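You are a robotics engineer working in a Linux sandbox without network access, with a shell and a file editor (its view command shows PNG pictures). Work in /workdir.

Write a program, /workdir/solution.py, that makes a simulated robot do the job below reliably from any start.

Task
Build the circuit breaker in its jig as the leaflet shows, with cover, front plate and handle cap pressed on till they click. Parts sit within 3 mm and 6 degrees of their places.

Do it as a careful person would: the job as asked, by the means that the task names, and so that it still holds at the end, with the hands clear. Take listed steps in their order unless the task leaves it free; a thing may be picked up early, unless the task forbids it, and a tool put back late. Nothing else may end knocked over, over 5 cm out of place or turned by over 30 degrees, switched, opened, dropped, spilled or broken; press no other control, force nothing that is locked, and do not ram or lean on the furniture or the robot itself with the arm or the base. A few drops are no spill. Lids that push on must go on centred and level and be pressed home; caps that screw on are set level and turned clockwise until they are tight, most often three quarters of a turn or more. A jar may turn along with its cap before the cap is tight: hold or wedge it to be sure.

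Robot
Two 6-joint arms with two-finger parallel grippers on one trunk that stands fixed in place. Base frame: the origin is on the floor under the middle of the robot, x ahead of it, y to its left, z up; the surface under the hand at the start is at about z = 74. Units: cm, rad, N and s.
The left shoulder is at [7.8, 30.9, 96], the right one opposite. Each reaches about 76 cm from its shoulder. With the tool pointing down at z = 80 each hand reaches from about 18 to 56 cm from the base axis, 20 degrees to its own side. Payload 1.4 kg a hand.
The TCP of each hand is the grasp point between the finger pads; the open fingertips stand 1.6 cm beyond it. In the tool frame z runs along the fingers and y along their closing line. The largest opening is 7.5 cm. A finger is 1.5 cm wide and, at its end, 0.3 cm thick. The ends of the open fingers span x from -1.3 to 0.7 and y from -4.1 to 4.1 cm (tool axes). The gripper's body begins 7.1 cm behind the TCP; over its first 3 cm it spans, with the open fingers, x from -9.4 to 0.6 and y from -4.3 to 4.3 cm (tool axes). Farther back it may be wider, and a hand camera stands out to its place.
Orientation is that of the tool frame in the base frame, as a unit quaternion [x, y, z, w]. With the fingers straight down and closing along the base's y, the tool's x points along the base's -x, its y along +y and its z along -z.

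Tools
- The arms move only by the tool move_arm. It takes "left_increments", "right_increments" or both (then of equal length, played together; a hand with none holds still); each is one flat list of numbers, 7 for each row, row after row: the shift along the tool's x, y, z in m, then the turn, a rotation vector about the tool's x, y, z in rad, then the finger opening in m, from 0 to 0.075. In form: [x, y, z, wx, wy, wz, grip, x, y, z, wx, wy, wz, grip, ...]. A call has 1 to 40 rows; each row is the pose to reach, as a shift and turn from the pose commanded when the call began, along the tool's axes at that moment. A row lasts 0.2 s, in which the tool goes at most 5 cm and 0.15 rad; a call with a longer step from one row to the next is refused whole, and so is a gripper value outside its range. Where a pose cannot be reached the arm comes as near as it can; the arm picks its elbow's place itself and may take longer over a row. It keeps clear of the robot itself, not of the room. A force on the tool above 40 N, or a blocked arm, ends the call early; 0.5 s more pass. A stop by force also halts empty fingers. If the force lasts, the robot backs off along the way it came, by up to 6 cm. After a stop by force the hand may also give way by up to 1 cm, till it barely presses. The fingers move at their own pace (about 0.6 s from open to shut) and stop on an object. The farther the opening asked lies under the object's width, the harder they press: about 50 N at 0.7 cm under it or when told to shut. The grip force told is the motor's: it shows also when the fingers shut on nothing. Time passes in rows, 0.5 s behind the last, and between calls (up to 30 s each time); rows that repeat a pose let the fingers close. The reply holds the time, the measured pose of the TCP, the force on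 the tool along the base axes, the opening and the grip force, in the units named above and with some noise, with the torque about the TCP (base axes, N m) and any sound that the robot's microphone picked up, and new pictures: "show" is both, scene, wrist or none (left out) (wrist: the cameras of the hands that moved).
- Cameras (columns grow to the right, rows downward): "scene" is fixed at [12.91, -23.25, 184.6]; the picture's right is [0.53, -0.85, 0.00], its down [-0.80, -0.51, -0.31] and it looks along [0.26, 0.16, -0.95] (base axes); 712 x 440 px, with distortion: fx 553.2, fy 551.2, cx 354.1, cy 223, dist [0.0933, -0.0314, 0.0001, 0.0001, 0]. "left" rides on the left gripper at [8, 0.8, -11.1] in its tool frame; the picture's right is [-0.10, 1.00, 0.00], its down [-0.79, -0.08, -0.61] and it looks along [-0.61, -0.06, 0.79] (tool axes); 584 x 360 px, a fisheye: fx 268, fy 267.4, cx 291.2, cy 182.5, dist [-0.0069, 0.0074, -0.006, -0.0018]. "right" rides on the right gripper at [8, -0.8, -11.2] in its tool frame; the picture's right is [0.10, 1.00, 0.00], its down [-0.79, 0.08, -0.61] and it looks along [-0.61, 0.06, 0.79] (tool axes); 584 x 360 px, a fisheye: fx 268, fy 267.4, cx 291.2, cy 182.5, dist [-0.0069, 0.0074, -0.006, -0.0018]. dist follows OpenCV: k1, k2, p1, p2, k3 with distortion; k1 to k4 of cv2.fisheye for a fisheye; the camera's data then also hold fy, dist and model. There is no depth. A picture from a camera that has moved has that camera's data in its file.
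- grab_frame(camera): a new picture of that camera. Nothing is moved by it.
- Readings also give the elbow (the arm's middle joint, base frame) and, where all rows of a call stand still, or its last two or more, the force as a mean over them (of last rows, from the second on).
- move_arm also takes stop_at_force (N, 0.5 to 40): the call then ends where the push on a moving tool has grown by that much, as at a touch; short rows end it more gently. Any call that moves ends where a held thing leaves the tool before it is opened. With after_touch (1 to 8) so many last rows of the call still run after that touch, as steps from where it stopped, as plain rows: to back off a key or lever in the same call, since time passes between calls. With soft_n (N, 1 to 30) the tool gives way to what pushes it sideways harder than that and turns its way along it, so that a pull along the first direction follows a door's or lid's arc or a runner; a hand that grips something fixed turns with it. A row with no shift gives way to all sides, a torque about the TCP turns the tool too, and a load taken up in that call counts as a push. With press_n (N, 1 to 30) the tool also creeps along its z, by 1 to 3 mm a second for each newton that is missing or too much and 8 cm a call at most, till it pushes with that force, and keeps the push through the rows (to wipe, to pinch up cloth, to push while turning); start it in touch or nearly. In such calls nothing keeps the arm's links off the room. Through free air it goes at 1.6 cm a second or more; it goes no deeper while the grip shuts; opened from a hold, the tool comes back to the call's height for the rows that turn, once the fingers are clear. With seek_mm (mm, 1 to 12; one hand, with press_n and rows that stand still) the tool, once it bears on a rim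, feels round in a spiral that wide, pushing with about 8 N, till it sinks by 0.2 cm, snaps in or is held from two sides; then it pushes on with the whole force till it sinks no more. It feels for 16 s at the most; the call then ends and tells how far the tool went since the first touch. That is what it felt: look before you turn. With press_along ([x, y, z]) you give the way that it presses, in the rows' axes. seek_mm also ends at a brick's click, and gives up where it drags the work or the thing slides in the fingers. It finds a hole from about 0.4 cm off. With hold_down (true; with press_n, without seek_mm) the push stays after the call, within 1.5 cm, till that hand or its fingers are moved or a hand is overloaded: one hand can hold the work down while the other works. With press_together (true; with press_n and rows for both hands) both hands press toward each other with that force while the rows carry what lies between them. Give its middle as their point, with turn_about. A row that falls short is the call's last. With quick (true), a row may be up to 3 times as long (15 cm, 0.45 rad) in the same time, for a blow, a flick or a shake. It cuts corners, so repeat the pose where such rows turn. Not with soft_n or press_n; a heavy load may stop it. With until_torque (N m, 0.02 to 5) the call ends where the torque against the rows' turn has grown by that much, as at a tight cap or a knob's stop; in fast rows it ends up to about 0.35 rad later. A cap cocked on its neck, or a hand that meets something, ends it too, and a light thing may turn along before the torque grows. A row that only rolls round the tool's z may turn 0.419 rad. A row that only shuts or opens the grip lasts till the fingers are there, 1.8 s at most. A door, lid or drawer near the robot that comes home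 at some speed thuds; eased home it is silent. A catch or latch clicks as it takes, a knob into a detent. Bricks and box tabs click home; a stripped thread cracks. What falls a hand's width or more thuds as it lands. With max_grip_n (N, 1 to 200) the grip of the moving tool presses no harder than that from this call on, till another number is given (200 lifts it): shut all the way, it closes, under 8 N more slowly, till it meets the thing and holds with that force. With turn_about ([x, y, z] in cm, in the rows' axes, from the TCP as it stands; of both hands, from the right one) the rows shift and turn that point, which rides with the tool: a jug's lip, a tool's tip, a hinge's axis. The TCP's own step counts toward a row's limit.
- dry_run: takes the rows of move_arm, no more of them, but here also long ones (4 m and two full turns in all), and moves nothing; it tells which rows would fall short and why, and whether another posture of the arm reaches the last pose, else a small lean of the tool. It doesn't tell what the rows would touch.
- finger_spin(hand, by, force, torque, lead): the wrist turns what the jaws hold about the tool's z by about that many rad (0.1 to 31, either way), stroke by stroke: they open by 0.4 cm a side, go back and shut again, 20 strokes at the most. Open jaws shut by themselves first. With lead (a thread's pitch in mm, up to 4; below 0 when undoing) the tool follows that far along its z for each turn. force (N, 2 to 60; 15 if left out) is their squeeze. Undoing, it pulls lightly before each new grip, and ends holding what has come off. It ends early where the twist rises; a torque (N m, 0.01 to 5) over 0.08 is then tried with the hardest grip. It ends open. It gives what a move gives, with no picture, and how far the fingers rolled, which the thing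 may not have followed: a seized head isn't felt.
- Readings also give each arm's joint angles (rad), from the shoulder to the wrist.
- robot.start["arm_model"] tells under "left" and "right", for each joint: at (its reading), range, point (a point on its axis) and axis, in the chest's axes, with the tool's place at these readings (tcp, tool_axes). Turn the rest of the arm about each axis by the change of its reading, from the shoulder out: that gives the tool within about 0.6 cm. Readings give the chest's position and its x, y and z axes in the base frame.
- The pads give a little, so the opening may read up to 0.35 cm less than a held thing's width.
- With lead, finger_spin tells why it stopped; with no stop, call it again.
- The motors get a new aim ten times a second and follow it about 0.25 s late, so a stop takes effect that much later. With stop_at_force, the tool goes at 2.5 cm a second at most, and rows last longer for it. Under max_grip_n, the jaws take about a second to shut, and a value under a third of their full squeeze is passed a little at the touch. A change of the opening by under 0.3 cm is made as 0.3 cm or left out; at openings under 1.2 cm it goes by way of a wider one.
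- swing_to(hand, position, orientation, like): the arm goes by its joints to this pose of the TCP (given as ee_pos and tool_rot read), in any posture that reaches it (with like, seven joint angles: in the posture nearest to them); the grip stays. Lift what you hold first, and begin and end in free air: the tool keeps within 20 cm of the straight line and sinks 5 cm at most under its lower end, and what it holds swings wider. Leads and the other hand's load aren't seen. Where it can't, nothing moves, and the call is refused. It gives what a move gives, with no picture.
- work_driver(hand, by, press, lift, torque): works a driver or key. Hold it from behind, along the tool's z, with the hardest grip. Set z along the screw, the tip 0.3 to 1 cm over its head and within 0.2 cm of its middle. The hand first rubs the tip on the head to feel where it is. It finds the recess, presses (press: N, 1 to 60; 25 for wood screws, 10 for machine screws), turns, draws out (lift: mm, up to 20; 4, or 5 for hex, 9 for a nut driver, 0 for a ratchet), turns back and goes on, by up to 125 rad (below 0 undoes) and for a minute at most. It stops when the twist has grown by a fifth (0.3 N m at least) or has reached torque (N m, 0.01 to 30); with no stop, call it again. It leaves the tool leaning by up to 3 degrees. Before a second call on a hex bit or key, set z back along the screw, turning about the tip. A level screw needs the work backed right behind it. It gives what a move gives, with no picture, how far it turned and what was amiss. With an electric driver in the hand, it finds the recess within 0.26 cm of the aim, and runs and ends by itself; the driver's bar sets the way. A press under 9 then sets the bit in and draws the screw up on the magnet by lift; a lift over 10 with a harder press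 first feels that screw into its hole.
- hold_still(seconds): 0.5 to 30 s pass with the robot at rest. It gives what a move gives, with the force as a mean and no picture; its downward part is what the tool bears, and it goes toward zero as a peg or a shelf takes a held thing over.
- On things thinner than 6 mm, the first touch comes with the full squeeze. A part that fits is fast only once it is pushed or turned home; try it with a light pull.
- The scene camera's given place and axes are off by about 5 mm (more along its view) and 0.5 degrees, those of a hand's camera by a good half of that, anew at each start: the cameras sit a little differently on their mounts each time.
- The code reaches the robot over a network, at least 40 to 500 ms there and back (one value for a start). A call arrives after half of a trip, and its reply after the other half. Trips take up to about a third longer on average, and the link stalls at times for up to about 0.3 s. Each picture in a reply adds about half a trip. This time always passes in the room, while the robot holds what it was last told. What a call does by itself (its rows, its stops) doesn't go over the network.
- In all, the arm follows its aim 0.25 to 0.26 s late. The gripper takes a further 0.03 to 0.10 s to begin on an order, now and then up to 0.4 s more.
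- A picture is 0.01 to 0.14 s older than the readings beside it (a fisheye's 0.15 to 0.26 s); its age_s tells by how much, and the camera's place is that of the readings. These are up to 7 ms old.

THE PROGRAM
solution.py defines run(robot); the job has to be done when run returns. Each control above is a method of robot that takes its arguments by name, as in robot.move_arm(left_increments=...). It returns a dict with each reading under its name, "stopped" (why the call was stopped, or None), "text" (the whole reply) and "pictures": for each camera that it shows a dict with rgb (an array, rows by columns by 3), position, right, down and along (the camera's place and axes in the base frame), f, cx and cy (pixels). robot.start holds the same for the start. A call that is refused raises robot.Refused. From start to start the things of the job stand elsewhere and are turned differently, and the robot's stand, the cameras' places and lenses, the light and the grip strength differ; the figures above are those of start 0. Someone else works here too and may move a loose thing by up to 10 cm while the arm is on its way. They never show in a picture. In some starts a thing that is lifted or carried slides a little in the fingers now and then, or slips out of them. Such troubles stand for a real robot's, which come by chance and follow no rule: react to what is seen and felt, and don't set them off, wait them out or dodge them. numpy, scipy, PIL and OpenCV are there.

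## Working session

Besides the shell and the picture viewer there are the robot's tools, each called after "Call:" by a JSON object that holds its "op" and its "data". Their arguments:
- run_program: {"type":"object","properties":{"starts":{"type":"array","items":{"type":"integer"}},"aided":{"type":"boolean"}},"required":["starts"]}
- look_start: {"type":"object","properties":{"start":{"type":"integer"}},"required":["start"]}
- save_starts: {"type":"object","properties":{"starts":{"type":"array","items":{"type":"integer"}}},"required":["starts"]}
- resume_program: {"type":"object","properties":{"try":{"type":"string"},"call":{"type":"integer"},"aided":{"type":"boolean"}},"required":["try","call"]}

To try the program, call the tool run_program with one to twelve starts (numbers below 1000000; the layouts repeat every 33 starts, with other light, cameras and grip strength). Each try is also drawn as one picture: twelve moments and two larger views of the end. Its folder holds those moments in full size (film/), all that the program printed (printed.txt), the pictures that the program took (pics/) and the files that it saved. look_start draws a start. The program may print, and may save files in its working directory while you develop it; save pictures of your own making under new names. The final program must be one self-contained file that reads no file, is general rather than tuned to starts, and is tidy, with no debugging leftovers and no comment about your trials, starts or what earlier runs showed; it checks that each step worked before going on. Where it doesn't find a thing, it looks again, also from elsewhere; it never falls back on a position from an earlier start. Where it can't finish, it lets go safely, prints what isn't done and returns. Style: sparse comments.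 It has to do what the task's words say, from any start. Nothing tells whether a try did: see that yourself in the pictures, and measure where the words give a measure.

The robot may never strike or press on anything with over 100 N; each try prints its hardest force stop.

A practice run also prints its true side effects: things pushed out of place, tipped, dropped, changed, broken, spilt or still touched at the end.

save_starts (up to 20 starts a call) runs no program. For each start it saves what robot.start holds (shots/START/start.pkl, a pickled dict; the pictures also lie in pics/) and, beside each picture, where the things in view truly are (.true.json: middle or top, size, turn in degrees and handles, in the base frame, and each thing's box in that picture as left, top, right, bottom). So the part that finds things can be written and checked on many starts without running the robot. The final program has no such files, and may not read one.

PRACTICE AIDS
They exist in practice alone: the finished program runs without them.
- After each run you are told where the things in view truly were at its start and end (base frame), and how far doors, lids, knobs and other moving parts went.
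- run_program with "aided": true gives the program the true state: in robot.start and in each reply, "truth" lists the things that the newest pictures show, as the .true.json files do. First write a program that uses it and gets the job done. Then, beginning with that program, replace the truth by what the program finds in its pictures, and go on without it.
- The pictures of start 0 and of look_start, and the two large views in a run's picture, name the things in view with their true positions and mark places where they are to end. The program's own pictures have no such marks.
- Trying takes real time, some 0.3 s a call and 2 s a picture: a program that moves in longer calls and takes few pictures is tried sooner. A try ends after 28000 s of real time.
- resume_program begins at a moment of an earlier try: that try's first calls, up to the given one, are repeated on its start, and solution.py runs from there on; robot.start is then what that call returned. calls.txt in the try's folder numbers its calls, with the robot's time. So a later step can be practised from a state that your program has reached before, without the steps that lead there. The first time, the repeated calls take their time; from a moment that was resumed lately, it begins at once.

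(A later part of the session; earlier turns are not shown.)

```bash
cd /workdir && sed -n '1,200p' runs/017_start5/say.txt | cut -c1-130 | grep -v rehearsed | awk '$1>85 && $1<182'
```

```text
87    jig 0.82 773 [-0.27  0.02  0.23] [-0.49  0.07 -0.03]
87    sits 1.00 [ 0.04 -0.01  0.02] [-1.23  1.51  0.34] by size 0.05
87 MARK phase barrier 0
87 phase barrier [-10.03  -1.7    1.31] phas [41. 13.] Ly45/45>[38. -7.]=8.3 then phas [41. 13.] Ry40/40=0.0
90    sight 0.46+0.79 [ 0.09 -0.03  0.01] 0.4
91    at [-0.13  0.02  0.06] [ 0.2  -0.01  0.03] [0.2 0.  1.7]
92    grip 0.16 of 0.28
93    held 0.65 [-0.24 -0.03  0.18] [ 0.03 -0.05  0.01] bias 0.02
97    still 0.12 of 0.44
97    hand 0.68 [ 0.03 -0.02 -0.57] [  0.07 -18.54  -0.01] moved 1.71
100    sight 0.43+0.42 [-0.04 -0.    0.  ] -3.2
102 TROUBLE the phase barrier is not where it was
102 MARK phase barrier 1
102 phase barrier [-10.03  -1.7    1.31] phas [41. 13.] Ly45/45>[38. -7.]=8.3 then phas [38. -6.] Ry22/40=0.0
107    still 0.53 of 0.53
110    sight 0.47+0.62 [ 0.1  -0.51  0.03] -0.8
111    at [0.08 0.04 0.03] [ 0.08 -0.04  0.1 ] [0.1 1.1 0.6]
112    grip 0.37 of 0.28
113    held 0.00 [ 0. -0.  0.] [0. 0. 0.] bias 0.01
120    still 0.16 of 0.25
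120    hand 0.44 [-0.05 -0.05  0.11] [ 0.01  0.17 -0.05] moved 0.06
120    jig 0.78 344 [ 0.25  0.09 -0.15] [-0.08 -0.2  -0.2 ]
121    peck [ 0.14 -0.43  1.5 ] [-0.49 -0.26 -0.71] 1.41 [-0.7  1.1  1.4] False
122    peck [ 0.38 -0.33  0.71] [-0.61 -1.11 -0.76] -0.90 [-1.7  0.9  6.2] False
122    aim [-0. -0.] through 0.00 drop 0.00
123    still 0.15 of 0.19
123    hand 0.61 [-0.43 -0.04  0.44] [-0.12  0.03  0.1 ] moved 0.11
123    jig 0.84 333 [ 0.21  0.18 -0.26] [ 0.14 -0.2   0.02]
124    peck [ 0.17 -0.32  1.56] [-0.88 -0.38 -0.7 ] 1.41 [-0.2  0.   0.7] False
125    peck [ 0.37 -0.28  0.18] [-0.92 -0.89 -0.59] -0.90 [-0.2  0.1  5.2] False
125    aim [-0. -0.] through 0.08 drop 0.00
126    peck [ 0.09 -0.22  1.55] [-0.86 -0.24 -0.44] 1.41 [-0.6  0.   0.9] False
127    peck [ 0.39 -0.15  0.22] [-0.78 -1.25 -0.66] -0.90 [-0.7  0.   4.9] False
127    aim [-0. -0.] through 0.68 drop 0.00
128    peck [ 0.14 -0.02  1.45] [-0.19 -0.13 -0.19] 1.41 [-0.5  0.3  1.1] False
129    peck [ 0.16 -0.02  0.2 ] [-0.36 -0.42 -0.38] -0.90 [-1.4  0.1  5.2] False
129    aim [ 0.4 -0.2] through 0.46 drop 0.00
130    still 0.95 of 0.95
130    jig 0.84 325 [ 0.23  0.15 -0.25] [-0.1  -0.22 -0.06]
131    peck [-0.   -0.04  1.46] [-0.38 -0.12 -0.18] 1.41 [-1.2  0.5  0.2] False
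132    peck [-0.   -0.03  0.19] [-0.45 -0.15 -0.33] -0.90 [-0.4  0.9  5.4] False
132    aim [ 0.4 -0.2] through 0.66 drop 0.00
133    peck [ 0.   -0.07  1.47] [-0.34 -0.23 -0.29] 1.41 [ 0.2  0.4 -0.1] False
134    peck [ 0.06 -0.05  0.21] [-0.23 -0.4  -0.25] -0.90 [-1.8  0.3  5.8] False
134    aim [ 0.4 -0.2] through 0.81 drop 0.00
135    peck [ 0.01 -0.03  1.48] [-0.57 -0.12 -0.37] 1.41 [-0.2  0.4  0. ] False
136    peck [ 0.09 -0.04  0.21] [-0.56 -0.51 -0.37] -0.90 [-1.6  0.3  5.1] False
136    aim [ 0.4 -0.2] through 0.90 drop 0.00
137    still 0.96 of 0.96
137    jig 0.84 333 [ 0.22  0.16 -0.24] [-0.05 -0.19 -0.08]
138    peck [ 0.12 -0.05  1.47] [-0.45 -0.39 -0.33] 1.41 [-0.4 -0.3  0.7] False
139    peck [ 0.21 -0.03  0.22] [-0.4  -0.89 -0.44] -0.90 [-1.2  0.4  5.1] False
139    aim [ 0.4 -0.2] through 0.29 drop 0.00
140    peck [ 0.05 -0.03  1.51] [-0.3  -0.24 -0.39] 1.41 [ 0.1  0.6 -0.1] False
141    peck [ 0.06 -0.01  0.21] [-0.37 -0.53 -0.54] -0.90 [-1.3  0.   5.8] False
141    aim [ 0.4 -0.2] through 0.66 drop 0.00
142    peck [-0.02 -0.02  1.5 ] [-0.34 -0.24 -0.28] 1.41 [ 0.3 -0.4  1.6] False
143    peck [ 0.04 -0.03  0.23] [-0.33 -0.53 -0.29] -0.90 [0.2 0.  6. ] False
143    aim [ 0.4 -0.2] through 0.85 drop 0.00
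144    still 0.95 of 0.95
144    jig 0.85 335 [ 0.22  0.12 -0.25] [-0.05 -0.24 -0.05]
145    peck [-0.03 -0.01  1.46] [-0.37 -0.22 -0.19] 1.41 [ 0.2 -0.1  0.3] False
146    peck [0.13 0.02 0.24] [-0.33 -0.62 -0.3 ] -0.90 [-1.1 -0.3  5. ] False
146    aim [ 0.4 -0.2] through 0.87 drop 0.00
147    peck [0.05 0.07 1.32] [-0.05 -0.12 -0.07] 1.41 [-1.3 -0.2  1.1] False
148    peck [0.07 0.04 0.21] [-0.15 -0.25 -0.11] -0.90 [-1.6  0.   5.7] False
148    aim [ 0.4 -0.2] through 0.95 drop 0.00
148    end [ 0.7  -0.03 -0.02]
152    jig 0.80 270 [ 0.2   0.1  -0.06] [-0.1  -0.05 -0.12]
152    sits 0.40 [-0.06 -0.22 -0.01] [-1.77 -0.76  0.24] by size 0.09
154    jig 0.73 944 [-0.16 -0.02 -0.04] [0.06 0.18 0.11]
154    sits 0.31 [0.28 0.1  0.02] [-2.55  0.98 -2.48] by size -0.11
156    jig 0.70 999 [-0.2   0.02 -0.17] [-0.34 -0.04 -0.11]
156    sits 0.14 [-0.13 -0.06  0.04] [ 0.22 -1.02  0.66] by size 0.03
158    jig 0.71 1074 [-0.12 -0.08 -0.11] [-0.2   0.08  0.15]
158    sits 0.10 [-0.18 -0.28 -0.01] [-2.74 -0.95 -0.15] by size 0.02
160    DOES NOT SIT
163    pressed 8 [-2.   1.   2.3] False
167    jig 0.82 276 [ 0.27 -0.05 -0.06] [-0.01 -0.04  0.05]
167    sits 0.33 [-0.06 -0.12 -0.01] [-0.97 -0.69  0.26] by size 0.05
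169    jig 0.73 944 [-0.16 -0.01 -0.02] [0.05 0.17 0.08]
169    sits 0.31 [0.22 0.16 0.02] [-1.79  1.19 -1.9 ] by size -0.09
171    jig 0.70 1013 [-0.23 -0.   -0.19] [-0.33  0.03 -0.11]
171    sits 0.12 [-0.25 -0.07 -0.  ] [-0.02  0.12  0.33] by size 0.08
173    jig 0.71 1075 [-0.14 -0.07 -0.08] [-0.14  0.06  0.14]
173    sits 0.12 [-0.1  -0.28 -0.01] [-2.89 -1.52 -0.24] by size -0.01
175    DOES NOT SIT
178    pressed 8 [-0.9  0.6  2.4] False
```

```bash
cd /workdir && wc -l src/*.py && cat src/l_work.py
```

```text
   103 src/a_base.py
   124 src/b_shape.py
   146 src/c_parts.py
   189 src/d_view.py
    80 src/e_chain.py
   165 src/f_arm.py
    74 src/g_relief.py
   160 src/h_world.py
   242 src/i_find.py
   296 src/j_plan.py
   226 src/k_close.py
   324 src/l_work.py
  2129 total


# ---------------------------------------------------------------- taking and putting down

def stand_off(world, plan):
    arm, tool, relief = plan.arm, plan.thing.place @ plan.grasp, world.relief()
    arm.grip = plan.opening
    top = shifted(tool, EZ * (relief.headroom(arm, tool) + 0.7))
    for back in (3, 1.5, 0):
        way = np.array([shifted(top, -tool[:3, 2] * s) for s in np.linspace(0, back, 4)])
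        if arm.room(way).min() > 0 and relief.air(arm, way).min() > 0.5:
            break
    return way[-1]


def grab(world, plan):
    arm, thing = plan.arm, plan.thing
    tool, high = thing.place @ plan.grasp, np.inf
    for allowed in (0.3, 0.35, 0.5, 0.6):
        arm.stroke(tool, world.relief().headroom(arm, tool))
        off = untwist(inv(tool) @ arm.tool)
        say('   at', off[:3], np.degrees(off[3:]), arm.force)
        before, high = high, arm.tool[2, 3] - tool[2, 3]
        down = high < max(0.7, before - 0.25) and norm(arm.learn(0.7, 0.7)) < allowed
        if down or high > max(0.7, before - 0.25):
            break
    if not down:
        raise Trouble('the fingers do not get down round the %s' % thing.kind.name, thing.middle)
    if plan.grasps is PINCHES:
        arm.lower(shifted(tool, -EZ), 1)
    arm.set_grip(0)
    say('   grip %.2f of %.2f' % (arm.opening, plan.width))
    if not max(plan.width - 0.4, plan.width / 3) < arm.opening < plan.span + 0.3:
        arm.set_grip(plan.opening)
        raise Trouble('the fingers missed the %s' % thing.kind.name, thing.middle)
    world.things.remove(thing)
    arm.held = Held(world, arm, thing, inv(plan.shut @ twist(untwist(inv(tool) @ arm.tool) * (1, 0, 1, 0, 1, 0))))


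def fetch(world, plan, wary):
    arm, thing = plan.arm, plan.thing
    near = stand_off(world, plan)
    world.travel(arm, shifted(near, EZ * 2), plan.opening)
    arm.rehearse(near)
    view = arm.picture()
    confirm(world, view, thing)
    if wary and intruder(world, view, (thing.place @ plan.grasp)[:3, 3], 7, thing):
        raise Trouble('something stands next to the %s' % thing.kind.name, thing.middle)
    grab(world, plan)


def hand_over(world, plan):
    """Each hand comes in from its own side; the one that gives keeps still till the other has hold."""
    giver, onward, taker = plan.arm, plan.onward, plan.onward.arm
    offered, away = plan.goal @ inv(giver.held.place), EY * 8 * np.sign(giver.chain.base[1])
    waiting = shifted(plan.goal @ onward.grasp, EZ * 6 - away)
    world.travel(giver, shifted(offered, away))
    world.drive(taker, waiting, onward.opening)
    giver.slide(offered)
    giver.held.slid(world, giver.picture())
    onward.thing = Thing(BARRIER, giver.tool @ giver.held.place)
    world.things.append(onward.thing)
    try:
        near = stand_off(world, onward)
        taker.slide(near)
        taker.rehearse(near)
        confirm(world, taker.picture(), onward.thing)
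        grab(world, onward)
    except Trouble as trouble:
        world.things.remove(onward.thing)
        taker.slide(shifted(taker.tool, EZ * 3))
        taker.slide(waiting)
        raise Trouble(str(trouble))
    giver.held, taker.held.vague = None, 1.6
    giver.set_grip(giver.opening + 1.6)
    giver.slide(giver.tool @ pose(EZ * -5), 1.5)
    giver.slide(shifted(giver.tool, away))


def let_go(world, arm, place, host=None):
    """Opens the fingers as wide as there is room for and takes the hand up. Gives the part and the pose that it was let go at."""
    held, relief = arm.held, world.relief()
    arm.relax()
    tool = arm.tool
    least = min(relief.gap(tool, held.width), 0) - 0.05
    spreads = list(itertools.takewhile(lambda s: relief.gap(tool, held.width + s + 0.4) > least, np.arange(0.3, 2, 0.2)))
    world.things.append(Thing(held.kind, place, host, True))
    arm.held = None
    arm.set_grip(held.width + max(spreads + [0.6]))
    arm.slide(shifted(arm.tool, EZ * (world.relief().headroom(arm, arm.tool) + 1)), 1.2)
    return world.things[-1], tool


def put_down(world, arm, goal, wary):
    held, kind = arm.held, arm.held.kind
    tool = goal @ inv(held.place)
    near = shifted(tool, EZ * (world.relief().headroom(arm, tool) + 2.5))
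    world.travel(arm, shifted(near, EZ * 2))
    arm.rehearse(near)
    view = arm.picture()
    held.slid(world, view)
    middle = apply(goal, kind.shape.centre)
    if wary and intruder(world, view, middle, kind.shape.radius + 3):
        raise Trouble('the spot for the %s is not free' % kind.name, middle)
    tool = goal @ inv(held.place)
    if arm.room(tool) < -0.1 or world.relief().gap(tool, held.width) < -0.3:
        tool = shifted(near, -EZ * (apply(near @ held.place, kind.shape.points)[:, 2].min() - TABLE))
    arm.stroke(shifted(tool, -EZ * 0.6), near[2, 3] - tool[2, 3] - 1)
    place, rest = arm.tool @ held.place, kind.rests[rest_of(kind, goal)]
    say('   down', (place - goal)[:3, 3], arm.force)
    if arm.tool[2, 3] > tool[2, 3] + 0.7:
        raise Trouble('the spot for the %s is not free' % kind.name, middle)
    level = turn(EZ, heading(place @ inv(rest))) @ rest
    let_go(world, arm, shifted(level, (apply(place, kind.balance) - apply(level, kind.balance)) * (1, 1, 0) + EZ * TABLE))


def set_aside(world, arm):
    """Puts what the hand holds on a free spot of the table."""
    kind, relief = arm.held.kind, world.relief()
    rest = kind.rests[rest_of(kind, arm.tool @ arm.held.place)]
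    goals = np.array([shifted(turn(EZ, a), spot) @ pose(-apply(rest, kind.shape.centre) * (1, 1, 0)) @ rest
                      for spot in free_spots(kind, relief) for a in range(0, 360, 15)])
    tools = goals @ inv(arm.held.place)
    cost = strain(arm, tools, 4) + np.linalg.norm(tools[:, :3, 3] - arm.tool[:3, 3], axis=1) / 30 + DICE.random(len(tools))
    put_down(world, arm, goals[np.argmin(cost + 9 * np.maximum(0.2 - relief.gap(tools, arm.opening + 1.5), 0))], False)


# ---------------------------------------------------------------- fitting a part in

class Doubt:
    """How far a part may truly be from where it is believed to be, narrowed down by where it comes to rest."""

    SPOTS = np.array(list(itertools.product(np.arange(-0.48, 0.5, 0.04), repeat=2)))

    def __init__(self, sight, vague):
        self.errors = (DICE.standard_t(4, (3000, 3)) * 0.05 + DICE.standard_t(3, (3000, 1)) * 0.1 * sight) * vague
        self.short, self.weights = 0.4 * DICE.random(3000) ** 4, np.ones(3000)

    def passing(self, xy, play, blur):
        off = np.abs(xy[..., None, :] + self.errors[:, :2])
        return 0.9 / (1 + np.exp(np.minimum((off - play) / blur, 30))).prod(-1)

    def aim(self, gates):
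        return self.SPOTS[np.argmax(self.passing(self.SPOTS, gates[:, 1:].min(0), 0.03) @ self.weights)]

    def through(self, rest, gates, lowest, highest):
        """Takes in where the part came to rest; gives the chance that it has passed these guides."""
        z, free, held_up = rest[2] + self.errors[:, 2], 1, 0.003
        for level, *play in gates:
            passes = self.passing(rest[:2], play, 0.02)
            held_up, free = held_up + free * (1 - passes) * np.exp(-0.5 * ((z - level) / 0.1) ** 2), free * passes
        down = free * np.exp(-0.5 * ((z - np.clip(z, lowest, highest + self.short)) / 0.1) ** 2)
        self.weights, chance = self.weights * (held_up + down), self.weights @ down
        return chance / self.weights.sum()


def peck(arm, seat, top, levels):
    """Lowers the held part over its seat from level to level, till it is held up. Gives where it has got to."""
    for k, z in enumerate(levels):
        tool = shifted(seat @ inv(arm.held.place), EZ * z)
        if k:
            arm.lower(tool, levels[k - 1] - z)
        else:
            arm.stroke(tool, top - z)
            arm.learn(0.3)
        off = untwist(inv(seat) @ arm.tool @ arm.held.place)
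        say('   peck', off[:3], np.degrees(off[3:]), '%.2f' % z, arm.force, arm.clicked)
        if off[2] > z + 0.5:
            break
    return off[:3]


def feel_in(world, plan):
    """Brings the held part down into its seat, a little aside each time that it comes to rest on a rim."""
    arm, held, kind, relief = plan.arm, plan.arm.held, plan.thing.kind, world.relief()
    seat, doubt, arm.clicked = world.jig.place @ plan.goal, None, False
    top = max(relief.headroom(arm, seat @ inv(held.place)), kind.gates[0, 0] + 0.6)
    near = shifted(seat @ inv(held.place), EZ * (top + 0.3))
    world.travel(arm, shifted(near, EZ * 2))
    arm.rehearse(near)
    for attempt in range(24):
        if attempt % 3 == 1 or not doubt:
            view = arm.picture()
            slid, seen = held.slid(world, view), find_seat(world, view, kind, plan.goal)
            seat = seat @ twist(untwist(inv(seat) @ seen) / 2) if doubt else seen
            if slid or not doubt:
                doubt = Doubt(view.tool[:3, :3] @ held.sight @ seen[:3, :3], held.vague)
            tool = world.jig.place @ plan.goal @ inv(held.place)
            drop = max(0.1 - relief.gap(tool, held.width + 0.5), 0)
            if drop > kind.drop + 0.3 or arm.room(tool) < -0.1:
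                raise Trouble('the %s sits badly in the fingers' % kind.name)
            floor = drop - 0.3 if drop > 0.3 else -0.9
            gates = kind.gates[kind.gates[:, 0] > min(floor + 0.25, kind.gates[0, 0] - 0.01)]
        aim = doubt.aim(gates)
        rest = peck(arm, seat @ pose((*aim, 0)), top, sorted({max(z - 0.9, floor) for z in (*gates[:, 0], 0)}, reverse=True))
        chance = doubt.through(rest + (*aim, 0), gates, -9 if drop else 0, max(drop, 0.3 * kind.clicks))
        say('   aim', aim, 'through %.2f drop %.2f' % (chance, drop))
        if chance > 0.9 or arm.clicked and kind.clicks:
            return
    raise Trouble('the %s does not go in' % kind.name)


def push(world, arm, tool, width, forces):
    """Presses with the fingertips on the top of a part, over where they held it."""
    opening, back = arm.grip, arm.tool
    arm.set_grip(width - 1.1)
    arm.stroke(shifted(tool, -EZ * (world.relief().gap(tool, arm.grip) + 0.4)), 2.4)
    arm.press(apply(arm.tool, (0.1, 0, 1.6)), forces)
    arm.slide(back, 1.2)
    arm.set_grip(opening)


def insert(world, plan):
    arm, kind = plan.arm, plan.thing.kind
    for again in (True, True, False):
        feel_in(world, plan)
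        if kind.clicks and not arm.clicked:
            arm.press(apply(arm.tool @ arm.held.place, kind.shape.centre), FIRM)
        say('   end', untwist(inv(world.jig.place @ plan.goal) @ arm.tool @ arm.held.place)[:3])
        thing, tool = let_go(world, arm, plan.goal, world.jig)
        for _ in range(2):
            if arm.clicked if kind.clicks else sits(world, arm, thing):
                if kind.clicks: shows_seated(world, arm.picture(), thing)
                return
            say('   DOES NOT SIT')
            push(world, arm, tool, plan.width, FIRM if kind.clicks else (8,))
        if arm.clicked and kind.clicks or sits(world, arm, thing):
            break
        if again:
            plan.thing, plan.opening = thing, arm.grip
            plan.grasp = plan.shut = inv(thing.place) @ tool
            grab(world, plan)
    else:
        world.doubts.append('the %s may not sit right' % kind.name)
    if kind.clicks and not arm.clicked:
        world.doubts.append('the %s was not heard to click' % kind.name)


def empty_hands(world):
    for arm in world.arms:
        if arm.held:
            set_aside(world, arm)


def next_move(world, kind, seat):
    things = [t for t in world.all(kind) if t.host is not world.jig]
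    if not things:
        look_everywhere(world)
        raise Trouble('no %s is to be seen' % kind.name)
    for thing in things:
        if not thing.sure:
            examine(world, thing)
    return plan_move(world, things, seat)


def carry_out(world, plan, wary):
    """Does what is left to do of a plan."""
    if not any(arm.held for arm in world.arms):
        fetch(world, plan, wary)
    if plan.onward and plan.arm.held:
        hand_over(world, plan)
    plan = plan.onward or plan
    if plan.drop is None:
        put_down(world, plan.arm, plan.goal, wary)
    else:
        insert(world, plan)


def install(world, kind, seat):
    """Brings a part of this kind to its seat, by way of other spots on the table where need be."""
    troubles, spot, plan = 0, None, None
    for _ in range(16):
        if world.occupant(kind, seat):
            return
        mark(world, (kind.name, troubles))
        try:
            if spot is not None:
                look_again(world, spot)
                spot = None
            if kind is not BARRIER or not any(arm.held for arm in world.arms):
                plan = None
                empty_hands(world)
                world.solve(1)
                plan = next_move(world, kind, seat)
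            say(kind.name, seat[:3, 3], describe(world, plan))
            carry_out(world, plan, troubles < 2)
        except Trouble as trouble:
            say('TROUBLE', trouble)
            troubles, spot = troubles + 1, trouble.spot
            if troubles > 6:
                raise
            if plan:
                plan.shun()
    raise Trouble('the %s cannot be brought to its place' % kind.name)


def clear_away(world):
    for _ in range(4):
        try:
            empty_hands(world)
            for arm in world.arms:
                world.park(arm)
            return
        except Trouble as trouble:
            print('While clearing away:', trouble)


def open_steps(world):
    return [(kind, seat) for kind in ORDER for seat in kind.seats if not world.all(JIG) or not world.occupant(kind, seat)]


def run(robot):
    world = World(robot)
    try:
        take_stock(world)
        while open_steps(world):
            install(world, *open_steps(world)[0])
    except Trouble as trouble:
        print('Stopped: %s. Not fitted: %s.' % (trouble, ', '.join(kind.name for kind, _ in open_steps(world))))
    clear_away(world)
    if world.doubts:
        print('Not sure: %s.' % '; '.join(world.doubts))
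    elif not open_steps(world):
        print('The circuit breaker is built.')
```

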